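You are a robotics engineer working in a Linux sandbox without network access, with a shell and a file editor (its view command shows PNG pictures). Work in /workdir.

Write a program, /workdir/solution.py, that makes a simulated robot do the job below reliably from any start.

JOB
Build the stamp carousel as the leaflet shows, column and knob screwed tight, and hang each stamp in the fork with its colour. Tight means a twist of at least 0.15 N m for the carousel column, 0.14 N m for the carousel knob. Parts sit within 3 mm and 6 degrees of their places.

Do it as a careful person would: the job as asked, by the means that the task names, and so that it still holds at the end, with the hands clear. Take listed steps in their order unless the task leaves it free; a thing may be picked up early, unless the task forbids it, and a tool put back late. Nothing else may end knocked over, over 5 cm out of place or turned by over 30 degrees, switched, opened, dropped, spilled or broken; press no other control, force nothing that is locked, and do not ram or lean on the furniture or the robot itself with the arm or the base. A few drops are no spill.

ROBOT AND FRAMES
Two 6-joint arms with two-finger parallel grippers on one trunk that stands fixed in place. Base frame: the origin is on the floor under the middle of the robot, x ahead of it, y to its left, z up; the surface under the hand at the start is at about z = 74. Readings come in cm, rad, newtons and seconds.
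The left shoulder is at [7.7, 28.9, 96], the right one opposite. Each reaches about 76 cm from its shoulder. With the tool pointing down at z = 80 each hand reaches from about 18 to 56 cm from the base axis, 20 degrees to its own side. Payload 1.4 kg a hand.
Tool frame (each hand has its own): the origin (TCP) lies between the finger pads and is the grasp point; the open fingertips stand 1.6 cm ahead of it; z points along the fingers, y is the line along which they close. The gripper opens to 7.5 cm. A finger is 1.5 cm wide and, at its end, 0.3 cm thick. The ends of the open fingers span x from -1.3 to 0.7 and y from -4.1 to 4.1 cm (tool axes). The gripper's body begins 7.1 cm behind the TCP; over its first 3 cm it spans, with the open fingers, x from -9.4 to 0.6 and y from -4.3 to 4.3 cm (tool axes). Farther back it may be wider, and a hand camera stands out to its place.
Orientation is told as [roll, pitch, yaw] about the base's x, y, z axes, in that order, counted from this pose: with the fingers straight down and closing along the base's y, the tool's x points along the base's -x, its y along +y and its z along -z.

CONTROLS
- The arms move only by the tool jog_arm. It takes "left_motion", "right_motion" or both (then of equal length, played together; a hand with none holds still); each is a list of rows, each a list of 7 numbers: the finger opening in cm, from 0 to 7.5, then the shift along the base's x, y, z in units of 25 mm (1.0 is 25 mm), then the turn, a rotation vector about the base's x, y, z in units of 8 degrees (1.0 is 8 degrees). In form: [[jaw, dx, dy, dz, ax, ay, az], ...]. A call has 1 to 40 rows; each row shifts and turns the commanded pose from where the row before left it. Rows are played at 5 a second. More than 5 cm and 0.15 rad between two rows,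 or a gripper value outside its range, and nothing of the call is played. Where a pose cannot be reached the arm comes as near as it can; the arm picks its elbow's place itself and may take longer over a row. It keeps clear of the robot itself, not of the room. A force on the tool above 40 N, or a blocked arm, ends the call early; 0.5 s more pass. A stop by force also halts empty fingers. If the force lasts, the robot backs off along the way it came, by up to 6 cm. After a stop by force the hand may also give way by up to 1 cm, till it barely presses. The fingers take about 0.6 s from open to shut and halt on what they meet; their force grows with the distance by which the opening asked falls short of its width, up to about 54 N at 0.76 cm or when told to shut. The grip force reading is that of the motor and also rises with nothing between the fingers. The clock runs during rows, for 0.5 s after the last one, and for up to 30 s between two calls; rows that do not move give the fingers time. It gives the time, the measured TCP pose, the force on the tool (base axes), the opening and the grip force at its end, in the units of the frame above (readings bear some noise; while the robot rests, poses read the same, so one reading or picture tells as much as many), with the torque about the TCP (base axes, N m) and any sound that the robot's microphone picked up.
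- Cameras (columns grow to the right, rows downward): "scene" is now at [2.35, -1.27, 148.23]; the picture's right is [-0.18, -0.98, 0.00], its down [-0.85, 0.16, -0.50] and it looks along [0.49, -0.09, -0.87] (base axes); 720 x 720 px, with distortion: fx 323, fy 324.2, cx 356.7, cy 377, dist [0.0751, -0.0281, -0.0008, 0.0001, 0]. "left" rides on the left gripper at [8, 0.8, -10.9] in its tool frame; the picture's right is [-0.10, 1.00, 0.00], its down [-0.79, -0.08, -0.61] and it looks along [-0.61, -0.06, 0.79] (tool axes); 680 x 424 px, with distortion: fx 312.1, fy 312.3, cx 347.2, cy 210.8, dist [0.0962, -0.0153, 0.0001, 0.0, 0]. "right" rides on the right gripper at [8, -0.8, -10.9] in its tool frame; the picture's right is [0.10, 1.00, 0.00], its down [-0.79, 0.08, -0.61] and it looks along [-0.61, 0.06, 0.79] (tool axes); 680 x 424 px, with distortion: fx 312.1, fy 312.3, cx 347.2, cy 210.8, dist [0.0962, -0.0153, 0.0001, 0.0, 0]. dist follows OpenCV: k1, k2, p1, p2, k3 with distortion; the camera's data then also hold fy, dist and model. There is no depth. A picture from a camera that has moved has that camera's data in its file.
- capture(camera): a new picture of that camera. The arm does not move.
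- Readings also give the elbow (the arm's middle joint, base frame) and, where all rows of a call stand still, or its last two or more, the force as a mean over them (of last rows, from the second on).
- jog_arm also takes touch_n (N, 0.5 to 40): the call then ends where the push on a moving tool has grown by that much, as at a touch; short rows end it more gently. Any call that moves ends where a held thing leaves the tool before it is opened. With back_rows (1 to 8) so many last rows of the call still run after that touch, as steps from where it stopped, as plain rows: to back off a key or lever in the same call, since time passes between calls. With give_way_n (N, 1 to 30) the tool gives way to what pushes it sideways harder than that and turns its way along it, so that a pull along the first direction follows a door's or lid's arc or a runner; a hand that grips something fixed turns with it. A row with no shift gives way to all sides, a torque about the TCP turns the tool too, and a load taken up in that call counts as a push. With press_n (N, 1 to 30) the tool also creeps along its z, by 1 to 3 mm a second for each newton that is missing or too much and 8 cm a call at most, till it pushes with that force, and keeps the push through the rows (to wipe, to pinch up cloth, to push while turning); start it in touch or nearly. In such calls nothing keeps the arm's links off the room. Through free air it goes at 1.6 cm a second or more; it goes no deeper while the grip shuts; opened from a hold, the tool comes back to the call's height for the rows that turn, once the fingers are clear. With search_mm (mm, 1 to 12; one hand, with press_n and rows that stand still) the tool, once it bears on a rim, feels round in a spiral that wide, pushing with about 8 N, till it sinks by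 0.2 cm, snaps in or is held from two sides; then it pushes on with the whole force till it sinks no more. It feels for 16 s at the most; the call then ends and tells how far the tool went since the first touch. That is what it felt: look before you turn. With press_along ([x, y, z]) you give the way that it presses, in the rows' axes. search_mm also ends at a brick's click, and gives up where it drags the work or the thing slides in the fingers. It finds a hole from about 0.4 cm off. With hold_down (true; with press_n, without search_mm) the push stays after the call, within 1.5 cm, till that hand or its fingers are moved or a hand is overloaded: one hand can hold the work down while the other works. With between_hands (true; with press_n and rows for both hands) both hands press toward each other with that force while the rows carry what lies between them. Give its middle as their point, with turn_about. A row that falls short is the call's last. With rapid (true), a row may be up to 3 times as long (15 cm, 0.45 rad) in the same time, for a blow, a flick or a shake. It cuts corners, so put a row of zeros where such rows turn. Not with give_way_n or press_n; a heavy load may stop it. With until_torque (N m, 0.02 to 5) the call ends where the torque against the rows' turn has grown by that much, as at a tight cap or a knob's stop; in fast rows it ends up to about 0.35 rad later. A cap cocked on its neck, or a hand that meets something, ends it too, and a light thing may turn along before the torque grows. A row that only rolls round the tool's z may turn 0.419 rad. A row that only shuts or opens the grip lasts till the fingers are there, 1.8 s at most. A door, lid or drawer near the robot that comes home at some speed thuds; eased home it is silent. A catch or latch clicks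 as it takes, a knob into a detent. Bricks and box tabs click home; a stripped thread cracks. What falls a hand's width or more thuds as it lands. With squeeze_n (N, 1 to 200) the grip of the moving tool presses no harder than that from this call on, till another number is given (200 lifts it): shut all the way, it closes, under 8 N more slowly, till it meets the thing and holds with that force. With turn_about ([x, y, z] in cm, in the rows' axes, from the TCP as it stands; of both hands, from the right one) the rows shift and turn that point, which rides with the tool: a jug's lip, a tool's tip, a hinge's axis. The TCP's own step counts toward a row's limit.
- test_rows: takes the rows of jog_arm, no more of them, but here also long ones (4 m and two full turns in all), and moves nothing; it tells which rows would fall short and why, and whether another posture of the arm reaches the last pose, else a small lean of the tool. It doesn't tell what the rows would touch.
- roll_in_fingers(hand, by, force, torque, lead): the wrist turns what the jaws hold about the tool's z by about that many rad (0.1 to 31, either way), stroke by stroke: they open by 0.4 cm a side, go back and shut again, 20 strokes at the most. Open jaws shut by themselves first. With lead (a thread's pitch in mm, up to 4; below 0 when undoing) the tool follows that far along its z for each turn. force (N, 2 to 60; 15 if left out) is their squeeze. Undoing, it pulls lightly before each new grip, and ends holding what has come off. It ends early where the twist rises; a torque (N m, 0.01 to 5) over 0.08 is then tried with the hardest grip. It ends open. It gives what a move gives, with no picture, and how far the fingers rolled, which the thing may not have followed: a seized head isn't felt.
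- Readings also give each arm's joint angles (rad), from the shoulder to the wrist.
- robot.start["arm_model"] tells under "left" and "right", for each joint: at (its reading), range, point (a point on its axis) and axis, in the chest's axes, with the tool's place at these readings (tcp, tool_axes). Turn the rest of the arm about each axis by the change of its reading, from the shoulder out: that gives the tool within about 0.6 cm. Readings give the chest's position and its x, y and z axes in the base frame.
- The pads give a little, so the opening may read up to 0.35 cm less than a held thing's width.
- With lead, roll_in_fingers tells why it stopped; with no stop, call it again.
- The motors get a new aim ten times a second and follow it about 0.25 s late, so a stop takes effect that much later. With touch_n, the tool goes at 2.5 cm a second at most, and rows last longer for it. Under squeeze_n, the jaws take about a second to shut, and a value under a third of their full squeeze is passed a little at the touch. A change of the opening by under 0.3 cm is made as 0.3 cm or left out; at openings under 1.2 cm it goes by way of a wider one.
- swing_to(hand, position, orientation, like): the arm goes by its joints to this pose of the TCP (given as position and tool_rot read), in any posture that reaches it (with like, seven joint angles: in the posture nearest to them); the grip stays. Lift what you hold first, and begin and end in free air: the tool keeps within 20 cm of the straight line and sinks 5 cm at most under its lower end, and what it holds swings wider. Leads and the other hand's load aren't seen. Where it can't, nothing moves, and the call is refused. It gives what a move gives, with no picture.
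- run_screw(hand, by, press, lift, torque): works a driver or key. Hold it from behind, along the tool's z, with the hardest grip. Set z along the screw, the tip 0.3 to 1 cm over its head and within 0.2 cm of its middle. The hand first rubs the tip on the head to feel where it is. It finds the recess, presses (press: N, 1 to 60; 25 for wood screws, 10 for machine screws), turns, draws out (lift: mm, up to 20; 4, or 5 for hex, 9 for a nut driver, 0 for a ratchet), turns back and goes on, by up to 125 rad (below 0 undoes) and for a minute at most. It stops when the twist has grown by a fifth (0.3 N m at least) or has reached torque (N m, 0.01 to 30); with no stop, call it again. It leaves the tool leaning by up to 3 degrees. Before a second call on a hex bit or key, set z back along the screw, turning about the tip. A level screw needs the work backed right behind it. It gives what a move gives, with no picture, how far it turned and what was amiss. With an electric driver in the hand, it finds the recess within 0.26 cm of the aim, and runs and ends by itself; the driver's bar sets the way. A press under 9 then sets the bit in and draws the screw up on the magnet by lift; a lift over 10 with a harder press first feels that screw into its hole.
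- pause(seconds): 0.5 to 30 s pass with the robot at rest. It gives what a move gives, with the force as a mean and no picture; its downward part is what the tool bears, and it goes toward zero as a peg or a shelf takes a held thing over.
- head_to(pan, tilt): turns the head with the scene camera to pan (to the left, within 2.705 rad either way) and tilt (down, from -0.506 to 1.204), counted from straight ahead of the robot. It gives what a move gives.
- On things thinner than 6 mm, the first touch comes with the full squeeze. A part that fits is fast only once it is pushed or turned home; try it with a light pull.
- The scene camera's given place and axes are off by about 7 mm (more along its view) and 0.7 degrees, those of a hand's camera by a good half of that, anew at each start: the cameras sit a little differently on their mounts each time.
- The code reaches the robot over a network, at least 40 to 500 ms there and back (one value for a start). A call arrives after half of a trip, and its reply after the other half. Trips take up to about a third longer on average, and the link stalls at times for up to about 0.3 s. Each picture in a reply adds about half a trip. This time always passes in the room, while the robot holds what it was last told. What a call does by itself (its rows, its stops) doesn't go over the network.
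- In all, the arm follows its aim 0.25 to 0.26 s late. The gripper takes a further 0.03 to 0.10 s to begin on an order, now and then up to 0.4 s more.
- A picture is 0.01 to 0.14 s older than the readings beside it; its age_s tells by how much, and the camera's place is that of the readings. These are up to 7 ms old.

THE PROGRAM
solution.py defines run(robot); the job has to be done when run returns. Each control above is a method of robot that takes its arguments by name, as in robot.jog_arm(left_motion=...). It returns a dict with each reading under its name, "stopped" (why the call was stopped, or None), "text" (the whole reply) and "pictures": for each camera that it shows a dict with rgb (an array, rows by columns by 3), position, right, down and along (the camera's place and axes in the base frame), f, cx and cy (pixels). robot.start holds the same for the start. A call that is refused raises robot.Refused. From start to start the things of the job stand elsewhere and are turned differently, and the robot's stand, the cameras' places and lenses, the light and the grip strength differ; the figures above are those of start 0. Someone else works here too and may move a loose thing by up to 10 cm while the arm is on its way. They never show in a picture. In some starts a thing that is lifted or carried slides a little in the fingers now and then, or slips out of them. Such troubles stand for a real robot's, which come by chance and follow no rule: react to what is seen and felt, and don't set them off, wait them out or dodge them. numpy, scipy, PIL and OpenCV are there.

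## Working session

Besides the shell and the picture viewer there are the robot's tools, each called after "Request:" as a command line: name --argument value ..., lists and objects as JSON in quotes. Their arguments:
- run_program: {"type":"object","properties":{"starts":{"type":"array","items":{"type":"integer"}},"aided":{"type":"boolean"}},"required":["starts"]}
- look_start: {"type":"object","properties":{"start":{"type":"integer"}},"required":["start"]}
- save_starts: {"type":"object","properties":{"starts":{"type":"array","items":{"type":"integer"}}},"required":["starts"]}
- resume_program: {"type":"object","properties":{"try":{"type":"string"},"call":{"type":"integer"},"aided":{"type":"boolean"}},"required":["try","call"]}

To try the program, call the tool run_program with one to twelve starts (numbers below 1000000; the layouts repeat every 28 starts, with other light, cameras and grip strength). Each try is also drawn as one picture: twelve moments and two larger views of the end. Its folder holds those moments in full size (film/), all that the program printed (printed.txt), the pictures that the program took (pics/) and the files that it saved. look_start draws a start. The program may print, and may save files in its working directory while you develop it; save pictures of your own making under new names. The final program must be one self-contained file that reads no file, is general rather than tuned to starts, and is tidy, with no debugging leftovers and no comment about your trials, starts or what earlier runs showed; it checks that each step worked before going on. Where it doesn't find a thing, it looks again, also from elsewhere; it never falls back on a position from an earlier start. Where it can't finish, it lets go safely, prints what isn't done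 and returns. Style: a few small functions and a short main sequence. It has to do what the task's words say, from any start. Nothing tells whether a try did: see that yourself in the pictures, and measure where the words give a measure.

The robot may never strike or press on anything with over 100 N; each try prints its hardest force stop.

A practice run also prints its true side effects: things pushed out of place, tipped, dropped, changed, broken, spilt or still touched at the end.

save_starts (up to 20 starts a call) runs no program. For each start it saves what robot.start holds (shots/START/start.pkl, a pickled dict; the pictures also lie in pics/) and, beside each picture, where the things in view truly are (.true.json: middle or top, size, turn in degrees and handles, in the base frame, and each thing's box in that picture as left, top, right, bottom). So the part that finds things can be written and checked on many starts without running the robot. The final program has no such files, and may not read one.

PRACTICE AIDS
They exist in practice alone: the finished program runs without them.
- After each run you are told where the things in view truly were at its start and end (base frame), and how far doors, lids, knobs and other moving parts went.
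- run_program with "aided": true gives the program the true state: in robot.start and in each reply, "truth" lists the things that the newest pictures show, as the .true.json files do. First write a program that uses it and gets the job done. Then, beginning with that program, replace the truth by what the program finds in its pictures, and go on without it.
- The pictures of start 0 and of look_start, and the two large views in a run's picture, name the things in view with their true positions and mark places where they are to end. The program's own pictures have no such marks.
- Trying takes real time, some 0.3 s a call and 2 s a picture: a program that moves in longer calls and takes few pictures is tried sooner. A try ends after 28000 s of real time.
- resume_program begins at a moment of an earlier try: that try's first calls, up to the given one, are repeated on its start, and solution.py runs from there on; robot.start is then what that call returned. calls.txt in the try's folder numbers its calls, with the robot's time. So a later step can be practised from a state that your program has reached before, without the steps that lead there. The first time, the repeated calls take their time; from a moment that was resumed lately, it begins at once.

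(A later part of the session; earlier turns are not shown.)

```bash
cd /workdir; ls; ls dev src runs; wc -l src/*
```

```text
dev
pics
runs
shots
solution.py
src
start0
view
dev:
D.pkl
D1.pkl
D2.2.pkl
base.py
build.sh
cal1.py
cal2.py
cal3.py
cal4.pkl
cal4.py
cal5.py
cal6.py
cal7.py
cal7_1.pkl
cal7_2.2.pkl
cal8.py
cams4.pkl
col.py
dbg.py
det.py
det2.py
det3.py
det4.py
det5.py
det6.py
det7.py
dims.py
fing.py
fing2.py
fing3.py
fr.py
hv.py
kin0.py
kp.py
kp2.py
lf.py
lg.py
mont.py
mount.pkl
mounts.pkl
ov0.py
pl.py
plot.py
sol.py
st.py
state.py
sv.py
t2.py
t3.py
tab.py
util.py
vis.py
vw.py
x1.py
x2.py
x3.py
z1.py
zoom.py

runs:
003_start0
004_start0
005_start0
005_start3
006_start11
006_start21
007_start11
007_start21
008_start3
009_start1
009_start10
009_start16
009_start2
009_start20
009_start3
009_start4
009_start5
010_start0
010_start5
011_start0
012_start0
013_start0
014_start0
015_start0
015_start5
016_start5
017_start0

src:
a_geo.py
b_see.py
c_arm.py
d_bench.py
e_job.py
  259 src/a_geo.py
  275 src/b_see.py
  256 src/c_arm.py
  160 src/d_bench.py
  309 src/e_job.py
 1259 total
```

```bash
cd /workdir; cat src/a_geo.py src/b_see.py
```

```text
"""Builds the stamp carousel and hangs each stamp in the fork of its colour.

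One Kalman filter holds the errors of both arms, of the three cameras and of every thing's pose.
It is fed by fitting the things' outlines to the pictures; all moves are planned on what it holds.
Lengths are in cm, angles in rad, and a pose is a 4 x 4 matrix or a stack of them.
"""
from collections import namedtuple
from functools import cached_property, lru_cache

import cv2
import numpy as np
from numpy.linalg import inv, norm
from scipy.spatial import ConvexHull, cKDTree
from scipy.spatial.transform import Rotation

X, Y, Z = 0, 1, 2
EYE = np.eye(4)
UP = np.array([0., 0., 1.])
TABLE = 74.0
RANDOM = np.random.default_rng(0)


# ---------------------------------------------------------------- geometry

def shift(x=0., y=0., z=0.):
    offset = np.stack(np.broadcast_arrays(x, y, z), -1)
    pose = np.tile(EYE, offset.shape[:-1] + (1, 1))
    pose[..., :3, 3] = offset
    return pose


def turn(axis, angle):
    pose = np.tile(EYE, np.shape(angle) + (1, 1))
    i, j = (axis + 1) % 3, (axis + 2) % 3
    pose[..., i, i] = pose[..., j, j] = np.cos(angle)
    pose[..., j, i] = np.sin(angle)
    pose[..., i, j] = -np.sin(angle)
    return pose


def twist(step):
    """The pose that a shift and a rotation vector, six numbers in all, stand for."""
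    pose = shift(*step[..., :3].T)
    pose[..., :3, :3] = Rotation.from_rotvec(step[..., 3:]).as_matrix()
    return pose


def untwist(pose):
    return np.concatenate([pose[..., :3, 3], Rotation.from_matrix(pose[..., :3, :3]).as_rotvec()], -1)


def adjoint(pose):
    """Carries a small twist from the frame of the pose to the base frame."""
    matrix = np.kron(np.eye(2), pose[:3, :3])
    matrix[:3, 3:] = np.cross(pose[:3, 3], pose[:3, :3].T).T
    return matrix


def apply(pose, points):
    return np.asarray(points, float) @ np.swapaxes(pose[..., :3, :3], -1, -2) + pose[..., None, :3, 3]


def unit(vectors):
    return vectors / np.maximum(norm(vectors, axis=-1, keepdims=True), 1e-9)


def circle(count):
    return np.arange(count) * 2 * np.pi / count


def tilt(pose):
    return np.arccos(np.clip(pose[..., Z, Z], -1, 1))


def grid(*axes):
    return np.stack(np.meshgrid(*axes, indexing="ij"), -1).reshape(-1, len(axes)).astype(float)


# ---------------------------------------------------------------- shapes

class Shape:
    """Edges to look for in pictures, and convex solids that hide things and must not be hit."""

    def __init__(self):
        self.edges = np.zeros((0, 4, 3))  # point, tangent and the normals of the two faces that meet there
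        self.solids = []
        self.skin = np.zeros((0, 3))

    def edge(self, points, tangents, one, other, crease=False):
        """An edge shows where just one of its faces does; a crease shows with its second face."""
        self.edges = np.vstack([self.edges, np.stack(
            np.broadcast_arrays(points, tangents, -other if crease else one, other), 1)])

    def line(self, corners, one=UP, other=-UP, step=0.25):
        corners = np.array(corners, float)
        for a, b in zip(corners, corners[1:]):
            count = int(np.clip(round(norm(b - a) / step), 1, 40))
            self.edge(a + (b - a) * (np.arange(count)[:, None] + 0.5) / count, unit(b - a), one, other)
        return self

    def solid(self, corners, step=0.4):
        hull = ConvexHull(corners)
        middle = corners.mean(0)
        radius = norm(corners - middle, axis=1).max()
        self.solids.append((np.unique(hull.equations.round(5), axis=0), middle, radius))
        shares = np.linspace(0, 1, int(3 * radius / step) + 2)
        a, b = grid(shares, shares).T
        points = (np.c_[a * b, a * (1 - b), 1 - a] @ corners[hull.simplices]).reshape(-1, 3)
        points = np.vstack([corners, points])
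        self.skin = np.vstack([self.skin, points[np.unique((points / step).round(), axis=0, return_index=True)[1]]])
        return self

    def lathe(self, profile, creases=(), at=(0, 0, 0)):
        """A body of revolution, from its (radius, height) profile."""
        def swept(pair, angles):
            return np.c_[pair[0] * np.cos(angles), pair[0] * np.sin(angles), pair[1] + 0 * angles]

        profile = np.array(profile, float)
        slopes = unit(np.diff(profile, axis=0))
        normals = slopes[:, ::-1] * [1, -1]
        for i in range(1, len(profile) - 1):
            ring = circle(int(8 + 22 * profile[i, 0]))
            self.edge(at + swept(profile[i], ring), swept([1, 0], ring + np.pi / 2),
                      swept(normals[i - 1], ring), swept(normals[i], ring), i in creases)
        ring = circle(40)
        for low, high, slope, normal in zip(profile, profile[1:], slopes, normals):
            if slope[1] > 0:
                count = round(norm(high - low) / 0.25)
                for k in range(count):
                    self.edge(swept(low + (high - low) * (k + 0.5) / count, ring), swept(slope, ring),
                              swept(normal, ring - ring[1] / 2), swept(normal, ring + ring[1] / 2))
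                self.solid(np.vstack([swept(low, ring[::2]), swept(high, ring[::2])]))
        return self

    def block(self, half_x, half_y, height, step=0.25):
        corners = np.array([[1, 1, 0], [-1, 1, 0], [-1, -1, 0], [1, -1, 0]]) * [half_x, half_y, 0]
        for a, b in zip(corners, np.roll(corners, -1, 0)):
            side = np.cross(unit(b - a), UP)
            self.line([a, b], side, -UP, step)
            self.line([a + UP * height, b + UP * height], side, UP, step)
            self.line([a, a + UP * height], side, unit(a - b), step)
        return self.solid(np.vstack([corners, corners + UP * height]), 1.6 * step)

    @cached_property
    def ball(self):
        middle = (self.skin.min(0) + self.skin.max(0)) / 2
        return middle, norm(self.skin - middle, axis=1).max()

    def hides(self, eye, points, grow):
        """Which of the points lie behind the shape, seen from the eye."""
        def near(middle, radius):
            return np.flatnonzero(norm(middle - eye) ** 2 - (rays @ (middle - eye)) ** 2 < (radius + abs(grow)) ** 2)

        hidden = np.zeros(len(points), bool)
        rays = unit(points - eye)
        for planes, middle, radius in self.solids if len(near(*self.ball)) else ():
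            which = near(middle, radius)
            there = points[which] @ planes[:, :3].T + planes[:, 3] - grow
            here = eye @ planes[:, :3].T + planes[:, 3] - grow
            crossing = there / np.where(there == here, 1e-9, there - here)
            hidden[which] |= (np.where(there > here, crossing, 0).max(1, initial=0)
                              < np.where(there < here, crossing, 1).min(1, initial=1))
        return hidden


# Colours as shares of the table's; the first eight in their order round the wheel.
COLOURS = {"red": (.76, .25, .27), "orange": (.97, .54, .28), "yellow": (.94, .83, .27), "green": (.30, .59, .33),
           "teal": (.24, .62, .64), "blue": (.27, .39, .75), "purple": (.51, .32, .69), "pink": (.95, .51, .74),
           "black": (.29, .30, .31), "white": (.90, .93, .97), "steel": (.58, .53, .48),
           "brass": (.70, .55, .22), "shadow": (.20, .13, .04), "wood": (.80, .63, .43), "table": (.9, .9, .9)}
STAMP_COLOURS = list(COLOURS)[:8]
BOARD = (9.0, 38.0, 0.6)  # half depth, half width, height
BOSS, STUD = 2.2, 3.4  # heights on the foot
SHOULDER, SPINDLE, COLUMN = 8.0, 12.7, 13.6  # heights on the column
COLLAR, PLATE, HUB, KNOB = 1.2, 0.31, 2.2, 2.08
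CHIN = 4.65  # a stamp hangs by the underside of its head, this far over its sole
DOT, FORK, MOUTH = 4.3, 6.5, 8.33  # radii on the wheel

# paint: spots with their radii and colours; rests: the poses in which it can lie;
# width: its width where it is gripped; floor: how far down on it the fingertips go; weight: in newtons.
Kind = namedtuple("Kind", "shape paint rests width floor weight", defaults=(None, None, .25))


def lying(height, lean=np.pi / 2):
    return list(turn(Z, circle(24)) @ shift(z=height) @ turn(Y, lean))


def wheel_shape():
    shape = Shape().lathe([(0, PLATE), (1.29, PLATE), (1.29, HUB), (.58, HUB), (0, HUB)], (2, 3))
    prong = np.array([[5.9, .53, PLATE], [7.68, .53, PLATE], [MOUTH, 1.03, PLATE]])
    tooth = np.vstack([prong, apply(turn(Z, np.pi / 4), prong[::-1] * [1, -1, 1])])
    for fork in turn(Z, circle(8)):
        shape.lathe([(1, PLATE), (.8, PLATE), (0, PLATE)], (1,), fork[:3, X] * DOT)
        shape.line(apply(fork, np.vstack([prong[0] * [1, -1, 1], tooth])))
        shape.solid(apply(fork, np.vstack([tooth, tooth * [1, 1, 0]])))
    return shape.solid(apply(turn(Z, circle(16)), [[5.9, 0, 0], [5.9, 0, PLATE]]).reshape(-1, 3))


def leaflet_shape():
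    sheet = shift(z=.5) @ turn(Y, .543)
    shape = Shape().solid(apply(sheet, grid((0, .4), (-21, 21), (0, 30.4))), 1.2)
    shape.line(apply(sheet, [(0, 21, 12), (0, 21, 30.4), (0, -21, 30.4), (0, -21, 12)]), step=1)
    for height in (9.4, 17.9):
        shape.line(apply(sheet, [(0, 20, height), (0, -20, height)]), step=2)
    return shape


def catalogue():
    foot = Shape().lathe([(0, 0), (6.18, 0), (6.18, .81), (1.6, 1.6), (1.4, BOSS), (.39, BOSS), (.39, STUD), (0, STUD)])
    column = Shape().lathe([(0, 0), (1.24, 0), (1.24, SHOULDER - .1), (1.14, SHOULDER), (.5, SHOULDER),
                            (.5, SPINDLE - .1), (.39, SPINDLE), (.39, COLUMN - .1), (.3, COLUMN), (0, COLUMN)], (3, 6, 8))
    collar = Shape().lathe([(0, 0), (1.06, 0), (1.06, COLLAR), (.56, COLLAR), (0, COLLAR)], (2, 3))
    knob = Shape().lathe([(0, 0), (1.46, 0), (1.46, 1.69), (1.03, KNOB), (0, KNOB)], (2,))
    stamp = Shape().block(1.37, 1.37, 1.78).lathe([(0, 1.78), (.78, 1.78), (.45, 2.45), (.45, CHIN), (1.12, CHIN),
                                                   (1.14, 5.63), (.91, 6.19), (0, 6.4)])
    dots = [((DOT * np.cos(a), DOT * np.sin(a), PLATE), .3, colour) for a, colour in zip(circle(8), STAMP_COLOURS)]
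    kinds = {
        "board": Kind(Shape().block(*BOARD, .5), [((0, 0, .6), (6, 35, 0), "wood")], [EYE]),
        "leaflet": Kind(leaflet_shape(), [((11.2, 15.3, 19.1), 1, "black")], turn(Z, np.arange(-.24, .25, .06))),
        "foot": Kind(foot, [((0, 0, 1), 3, "black")], [EYE], .78, BOSS + .15, 9.5),
        "wheel": Kind(wheel_shape(), [((0, 0, PLATE), 2.4, "white")] + dots, turn(Z, circle(40)), 2.58, .6, 1.7)}
    for colour in STAMP_COLOURS:
        kinds[colour + " stamp"] = Kind(stamp, [((0, 0, 5.4), .4, colour)],
                                        list(turn(Z, circle(24)[:6])) + lying(1.49, 1.64), 2.28, CHIN)
    kinds["knob"] = Kind(knob, [((0, 0, 1), .7, "black")],
                         [EYE, shift(z=KNOB) @ turn(Y, np.pi)] + lying(1.46), 2.92, .3)
    kinds["column"] = Kind(column, [((0, 0, 7.2), .8, "steel")], [EYE] + lying(1.24), 2.48, 6.3, 3.3)
    for name in ("first collar", "second collar"):
        kinds[name] = Kind(collar, [((0, 0, .8), .65, "brass"), ((0, 0, COLLAR), .1, "shadow")],
                           [EYE] + lying(1.06), 2.12, .2)
    return kinds


@lru_cache(maxsize=None)
def hand_shape(gap):
    """Fingers, gripper body and camera in the tool frame, with the fingers' outline as that camera sees it."""
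    outline = [[(.52, 0, 1.56), (-.11, 0, 1.56)], [(-.62, 0, 1.4), (-1.77, 0, .1), (-3.27, 0, -2.3)],
               [(.62, .263, 1.5), (.81, .442, -.4)], [(.81, .588, -1.3), (.81, 1.757, -4.1)]]
    cuts = [grid((back, .62), (0, thick), (z,))
            for z, back, thick in ((1.6, -.5, .3), (-1, -2.6, .65), (-4.8, -5.5, 2.25), (-7.1, -9.4, 2.25))]
    shape = Shape()
    for finger in (np.diag([1, side, 1, 1]) @ shift(y=gap / 2) for side in (1, -1)):
        for corners in outline:
            shape.line(apply(finger, corners), step=0.1)
        for a, b, step in zip(cuts, cuts[1:], (.6, 1.2, 2)):
            shape.solid(apply(finger, np.vstack([a, b])), step)
    shape.solid(grid((-9.4, .6), (-4.8, 4.8), (-6.2, -10.1)), 2)
    shape.solid(grid((-7.8, -1), (-3.4, 3.4), (-10.1, -19)), 2.5)
    shape.solid(grid((-1, 7), (-1.3, 1.3), (-11.3, -12.8)), 1.5)
    return shape.solid(grid((7, 10.5), (-2.1, 2.1), (-10.1, -13.6)), 1.5)


def link_shapes():
    """Generous hulls of upper arm, forearm and wrist, each in the frame of its joint."""
    cube = grid(*[(-1, 1)] * 3)
    ends = [[(0, 0, 0), (0, 0, 26.4)], [(0, 0, 0), (6, 0, 6), (24.5, 0, 6)], [(0, 0, 0), (7.4, 0, 0), (7.4, 0, 5)]]
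    return [None] + [Shape().solid(np.vstack([4 * cube + end for end in link]), 3.5) for link in ends] + [None, None]


# ---------------------------------------------------------------- what is known

class Belief:
    """The joint covariance of the errors of all nodes."""

    def __init__(self):
        self.nodes = []
        self.cov = np.zeros((0, 0))

    def enrol(self, node):
        self.nodes.append(node)
        self.cov = np.pad(self.cov, (0, 6))
        return slice(len(self.cov) - 6, len(self.cov))

    def sensitivity(self, node, camera):
        """How the errors move the node against the camera, as a twist in the node's frame."""
        return adjoint(inv(node.pose)) @ (node.jacobian() - camera.jacobian())

    def update(self, node, camera, fit):
        """Takes in the fit, going over it again since large errors do not add up linearly."""
        slope = self.sensitivity(node, camera)
        doubt = slope @ self.cov @ slope.T
        seen = inv(camera.pose) @ fit.pose
        gain = self.cov @ slope.T @ inv(doubt + 1e-10 * np.eye(6))
        for _ in range(2):
            change = twist((gain @ untwist(inv(node.pose) @ camera.pose @ seen)).reshape(-1, 6))
            for other, step in zip(self.nodes, change):
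                other.error = other.error @ step
        self.cov -= self.cov @ slope.T @ fit.weight @ slope @ self.cov
        self.cov = (self.cov + self.cov.T) / 2


class Node:
    """A frame that hangs on its parent with an uncertain error; the room itself is None."""
    name, pivot = None, (0, 0, 0)

    def __init__(self, belief, parent=None, given=EYE, spread=(0,) * 6, shape=None):
        self.belief, self.slot = belief, belief.enrol(self)
        self.parent, self.given, self.error, self.shape = parent, given, EYE, shape
        self.loosen(spread)

    @property
    def local(self):
        return self.given @ self.error

    @property
    def pose(self):
        return self.parent.pose @ self.local if self.parent else self.local

    def rides_on(self, node):
        return self is node or bool(self.parent and self.parent.rides_on(node))

    def jacobian(self):
        matrix = self.parent.jacobian() if self.parent else np.zeros((6, len(self.belief.cov)))
        matrix[:, self.slot] = adjoint(self.pose)
        return matrix

    def doubt(self, local, spread):
        """The covariance for a spread that is given along the parent's axes and about the pivot."""
        carry = adjoint(shift(*self.pivot)) @ np.kron(np.eye(2), local[:3, :3].T)
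        return carry @ np.diag(np.square(spread)) @ carry.T

    def loosen(self, spread, keep=1.0):
        """Adds doubt, and keeps only a share of what was learnt."""
        cov = self.belief.cov
        cov[self.slot] *= keep
        cov[:, self.slot] *= keep
        cov[self.slot, self.slot] += self.doubt(self.given, spread)
        self.error = twist(keep * untwist(self.error))

    def put(self, parent, pose, spread):
        self.parent, self.given = parent, inv(parent.pose) @ pose if parent else pose
        self.loosen(spread, keep=0)


class Thing(Node):
    """A thing of the room; it has no shape till it has been found."""

    def __init__(self, belief, name, kind):
        super().__init__(belief)
        self.name, self.kind, self.pivot = name, kind, kind.paint[0][0]
        self.credit = 0.  # how well the last clear view bore it out


# ---------------------------------------------------------------- pictures

Fit = namedtuple("Fit", "quality shown pose weight")
PLAIN = ("steel", "white")  # these look like the table, and show by their edges
GLOSSY = ("brass", "shadow")
SPOTS = grid((-1, 0, 1), (-1, 0, 1), [0])
GOOD = 0.55  # the least quality of a fit that counts
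UNSEEN = Fit(0, 0, None, None)


def colour_distance(seen, name):
    ratio = np.log((seen + .08) / (np.float32(COLOURS[name]) + .08))
    return norm(ratio - 0.7 * ratio.mean(-1, keepdims=True), axis=-1)


def direction(normals):
    return np.round(np.arctan2(normals[:, 1], normals[:, 0]) * 8 / np.pi).astype(int) % 8


class Picture:
    def __init__(self, data, camera):
        self.camera = camera
        self.rgb = data["rgb"].astype(np.float32) / 255
        self.light = cv2.GaussianBlur(self.rgb ** np.float32(2.2), (0, 0), 0.7)
        self.focal, self.centre = np.array([data["f"], data["fy"]]), np.array([data["cx"], data["cy"]])
        self.lens = np.array(data["dist"], float)
        self.size = np.array(self.rgb.shape[1::-1])

    def project(self, pose, points):
        ahead = apply(inv(self.camera.pose) @ pose, points)
        flat = ahead[..., :2] / np.maximum(ahead[..., 2:], 1e-3)
        r2 = np.minimum((flat ** 2).sum(-1, keepdims=True), 3)
        skew = self.lens[[3, 2]]
        bent = flat * (1 + self.lens[0] * r2 + self.lens[1] * r2 ** 2 + 2 * (flat.clip(-2, 2) @ skew)[..., None])
        return (bent + r2 * skew) * self.focal + self.centre

    def inside(self, pixels):
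        return ((pixels > 3) & (pixels < self.size - 4)).all(-1)

    @staticmethod
    def sample(image, pixels):
        return cv2.remap(image, pixels.astype(np.float32), None, cv2.INTER_CUBIC, borderMode=cv2.BORDER_REPLICATE)

    def in_view(self, node, pose, points):
        """Which points of a node at this pose are neither out of the picture nor behind something else."""
        shown = self.inside(self.project(pose, points))
        camera = self.camera.pose
        for other in self.camera.belief.nodes:
            if other.shape and other is not node and other.name != "board" and shown.any():
                back = inv(other.pose)
                eye = apply(back @ camera, [[0, 0, 2.5 if other is self.camera.parent else 0]])[0]
                shown &= ~other.shape.hides(eye, apply(back @ pose, points), 0 if isinstance(other, Thing) else .2)
        return shown

    def silhouette(self, shape, pose):
        eye = (inv(pose) @ self.camera.pose)[:3, 3]
        faces = np.einsum("nij,nj->ni", shape.edges[:, 2:], eye - shape.edges[:, 0]) > 0
        edges = shape.edges[faces[:, 0] != faces[:, 1]]
        own_hand = self.camera.parent and shape is self.camera.parent.shape
        return edges if own_hand else edges[~shape.hides(eye, edges[:, 0], -0.02)]

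    def outline(self, node, shape, pose):
        """The edges that show at this pose, and their share of the whole silhouette."""
        edges = self.silhouette(shape, pose)
        shown = self.in_view(node, pose, edges[:, 0])
        return edges[shown], shown.sum() / max(1, len(shown))

    def pixels(self, edges, pose):
        """Where the edges lie in the picture, and their normals there."""
        pixels = self.project(pose, edges[:, 0])
        return pixels, unit(self.project(pose, edges[:, 0] + 0.01 * edges[:, 1]) - pixels)[:, ::-1] * [1, -1]

    def linearise(self, edges, pose, step):
        """Pixels and normals of the edges, and how the pixels move with the step."""
        pixels, normals = self.pixels(edges, pose @ twist(step))
        return pixels, normals, (self.project(pose @ twist(step + 1e-4 * np.eye(6)), edges[:, 0]) - pixels) / 1e-4

    @cached_property
    def edge_maps(self):
        """Edge strength in eight directions, spread out widely, a little and not at all."""
        smooth = cv2.GaussianBlur(self.rgb, (0, 0), 0.8)
        dx, dy = cv2.Sobel(smooth, -1, 1, 0), cv2.Sobel(smooth, -1, 0, 1)
        strength = np.array([norm(dx * np.cos(a) + dy * np.sin(a), axis=2) for a in np.float32(circle(16)[:8])])
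        clear = (strength - np.roll(strength, 4, 0)).clip(0) / (strength + 0.2)
        return [np.array([cv2.blur(cv2.dilate(layer, np.ones((k, k))), (k, k)) for layer in clear]) for k in (5, 3, 1)]

    def scan(self, pixels, normals, slopes, doubt):
        """The step within the doubt that lays an outline best on the picture's edges, by a narrowing random search."""
        root = np.linalg.cholesky(doubt)
        moves = root.T @ slopes.reshape(6, -1)
        sizes, axes = np.linalg.eigh(moves @ moves.T / len(pixels))
        sizes = np.sqrt(sizes.clip(1e-9))
        if sizes.max() < 0.8:
            return np.zeros(6)
        some = RANDOM.permutation(len(pixels))[:90]
        moves = np.einsum("ij,jnk->ink", (root @ axes).T, slopes[:, some])
        tries = 1.3 * RANDOM.normal(size=(int(np.clip(4 * np.prod(1 + sizes), 150, 6000)), 6))
        for maps, reach in zip(self.edge_maps[:1] + self.edge_maps, (2.5, 1.5, .8, 0)):
            score = self.lookup(maps, direction(normals[some]), pixels[some] + np.tensordot(tries, moves, 1))
            best = tries[np.argsort(0.003 * (tries ** 2).sum(1) - score)[:12]]
            tries = np.vstack([best, best.repeat(15, 0) + RANDOM.normal(size=(180, 6)) * np.minimum(reach / sizes, .6)])
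        return root @ axes @ best[0]

    def snap(self, pixels, normals, span):
        """How far along each normal the nearest strong edge lies, and how clear it is."""
        offsets = np.arange(-span - 1, span + 1.01, 0.5)
        line = pixels[:, None] + normals[:, None] * offsets[:, None]
        light = sum(self.sample(self.light, line + side * normals[:, None, ::-1] * [1, -1]) for side in (-1, 0, 1)) / 3
        level = (light[:, 4:] + light[:, :-4]).mean(2).clip(1e-3) / 2
        rise = norm(light[:, 2:] - light[:, :-2], axis=2)
        before, here, after = rise[:, :-2], rise[:, 1:-1], rise[:, 2:]
        strength = np.where((here > before) & (here >= after), 32 * here * level ** -0.545, 0)
        peak = np.arange(len(pixels)), (strength * np.exp(-(offsets[2:-2] / span) ** 2)).argmax(1)
        fine = offsets[2:-2] + (0.25 * (before - after) / np.minimum(before - 2 * here + after, -1e-9)).clip(-.5, .5)
        return fine[peak], ((strength[peak] - 1.5) / 5).clip(0, 1)

    def fit(self, node, shape, pose, doubt):
        """Lays the shape's outline on the picture near the pose; the quality is the share that finds an edge."""
        edges, shown = self.outline(node, shape, pose)
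        if len(edges) < 20 or shown < (0.1 if node.parent else 0.25):
            return UNSEEN
        sight = (inv(pose) @ self.camera.pose)[:3, 3] - edges[:, 0].mean(0)
        extent = norm(edges[:, 0].std(0))
        about = adjoint(shift(*edges[:, 0].mean(0)))
        flaws = np.diag(np.repeat([0.005 + 0.003 * extent + 0.0005 * norm(sight), 0.002 + 0.02 / extent], 3) ** 2)
        flaws[:3, :3] += np.outer(sight, sight) * (0.001 + 0.025 / extent) ** 2
        true_doubt, doubt = doubt, doubt + about @ flaws @ about.T
        blur = np.hypot(0.8, 0.05 * self.focal[0] / norm(sight))
        step = self.scan(*self.linearise(edges, pose, np.zeros(6)), doubt)
        edges, shown = self.outline(node, shape, pose @ twist(step))
        if len(edges) < 20:
            return UNSEEN
        for span in (3, 3, 2, 2, 2):
            pixels, normals, slopes = self.linearise(edges, pose, step)
            slope = (slopes * normals).sum(2)
            miss, clear = self.snap(pixels, normals, round(span * blur))
            trust = clear / (1 + (2.5 * miss / span / blur) ** 2) ** 2 / (0.7 * blur) ** 2
            information = slope * trust @ slope.T
            damping = inv(np.eye(6) + information @ doubt)
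            pull = damping @ slope @ (trust * (miss + step @ slope))
            step = doubt @ pull
        quality = np.mean((clear > 0.2) & (abs(miss) < blur)) - 0.01 * max(0, step @ pull - 16)
        if isinstance(node, Thing) and quality > GOOD:
            quality -= self.off_colour(node, pose @ twist(step))
        return Fit(quality, shown, pose @ twist(true_doubt @ pull), damping @ information)

    @cached_property
    def white(self):
        """The table's colour, which is the commonest among those with much blue in them."""
        pixels = self.project(EYE, grid(np.arange(21, 70), np.arange(-45, 45), [TABLE]))
        colours = self.sample(self.rgb, np.vstack([pixels[self.inside(pixels)], self.centre])[None])[0]
        return np.median(colours[colours[:, 2] >= np.percentile(colours[:, 2], 70)], axis=0).clip(0.05)

    def likeness(self, colour):
        """Where the picture has this colour."""
        if colour in PLAIN:
            return self.edge_maps[1].max(0).clip(.2, .6) - .2
        own, table, wood = (np.exp(-(colour_distance(self.rgb / self.white, name) / .25) ** 2)
                            for name in (colour, "table", "wood"))
        return own / (own + table + wood + 0.2)

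    def lookup(self, maps, layers, pixels):
        at = pixels.round().astype(int).clip(0, self.size - 1)
        return maps[layers, at[..., 1], at[..., 0]].mean(-1)

    def promise(self, thing, pose, moves, alike):
        """How much speaks for the thing at the pose, moved in the picture by each of the moves."""
        edges = self.silhouette(thing.kind.shape, pose)
        pixels, normals = self.pixels(edges[::1 + len(edges) // 60], pose)
        point, radius, _ = thing.kind.paint[0]
        within = self.project(pose, point + radius * SPOTS)
        beyond = np.vstack([pixels + 4 * unit(pixels - pixels.mean(0)), 1.9 * pixels - 0.9 * pixels.mean(0)])[::3]
        return (self.lookup(self.edge_maps[0], direction(normals), pixels + moves[:, None])
                + 0.7 * self.lookup(alike[None], 0, within + moves[:, None])
                - self.lookup(alike[None], 0, beyond + moves[:, None]))

    def off_colour(self, thing, pose):
        """How much the colours speak against the thing being at this pose."""
        misses = []
        for point, radius, colour in thing.kind.paint:
            spots = point + radius * SPOTS
            spots = spots[self.in_view(thing, pose, spots)]
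            if len(spots) and colour != "steel":
                seen = self.sample(self.rgb, self.project(pose, spots)[None])[0].clip(0) / self.white
                own = colour_distance(seen, colour)
                rivals = STAMP_COLOURS if colour in STAMP_COLOURS else [colour]
                nearest = np.min([colour_distance(seen, rival) for rival in rivals], axis=0)
                misses.append(np.percentile((own - (.55 if colour in GLOSSY else .25)).clip(0) + 2 * (own - nearest), 35))
        return np.mean(misses or 0)
```

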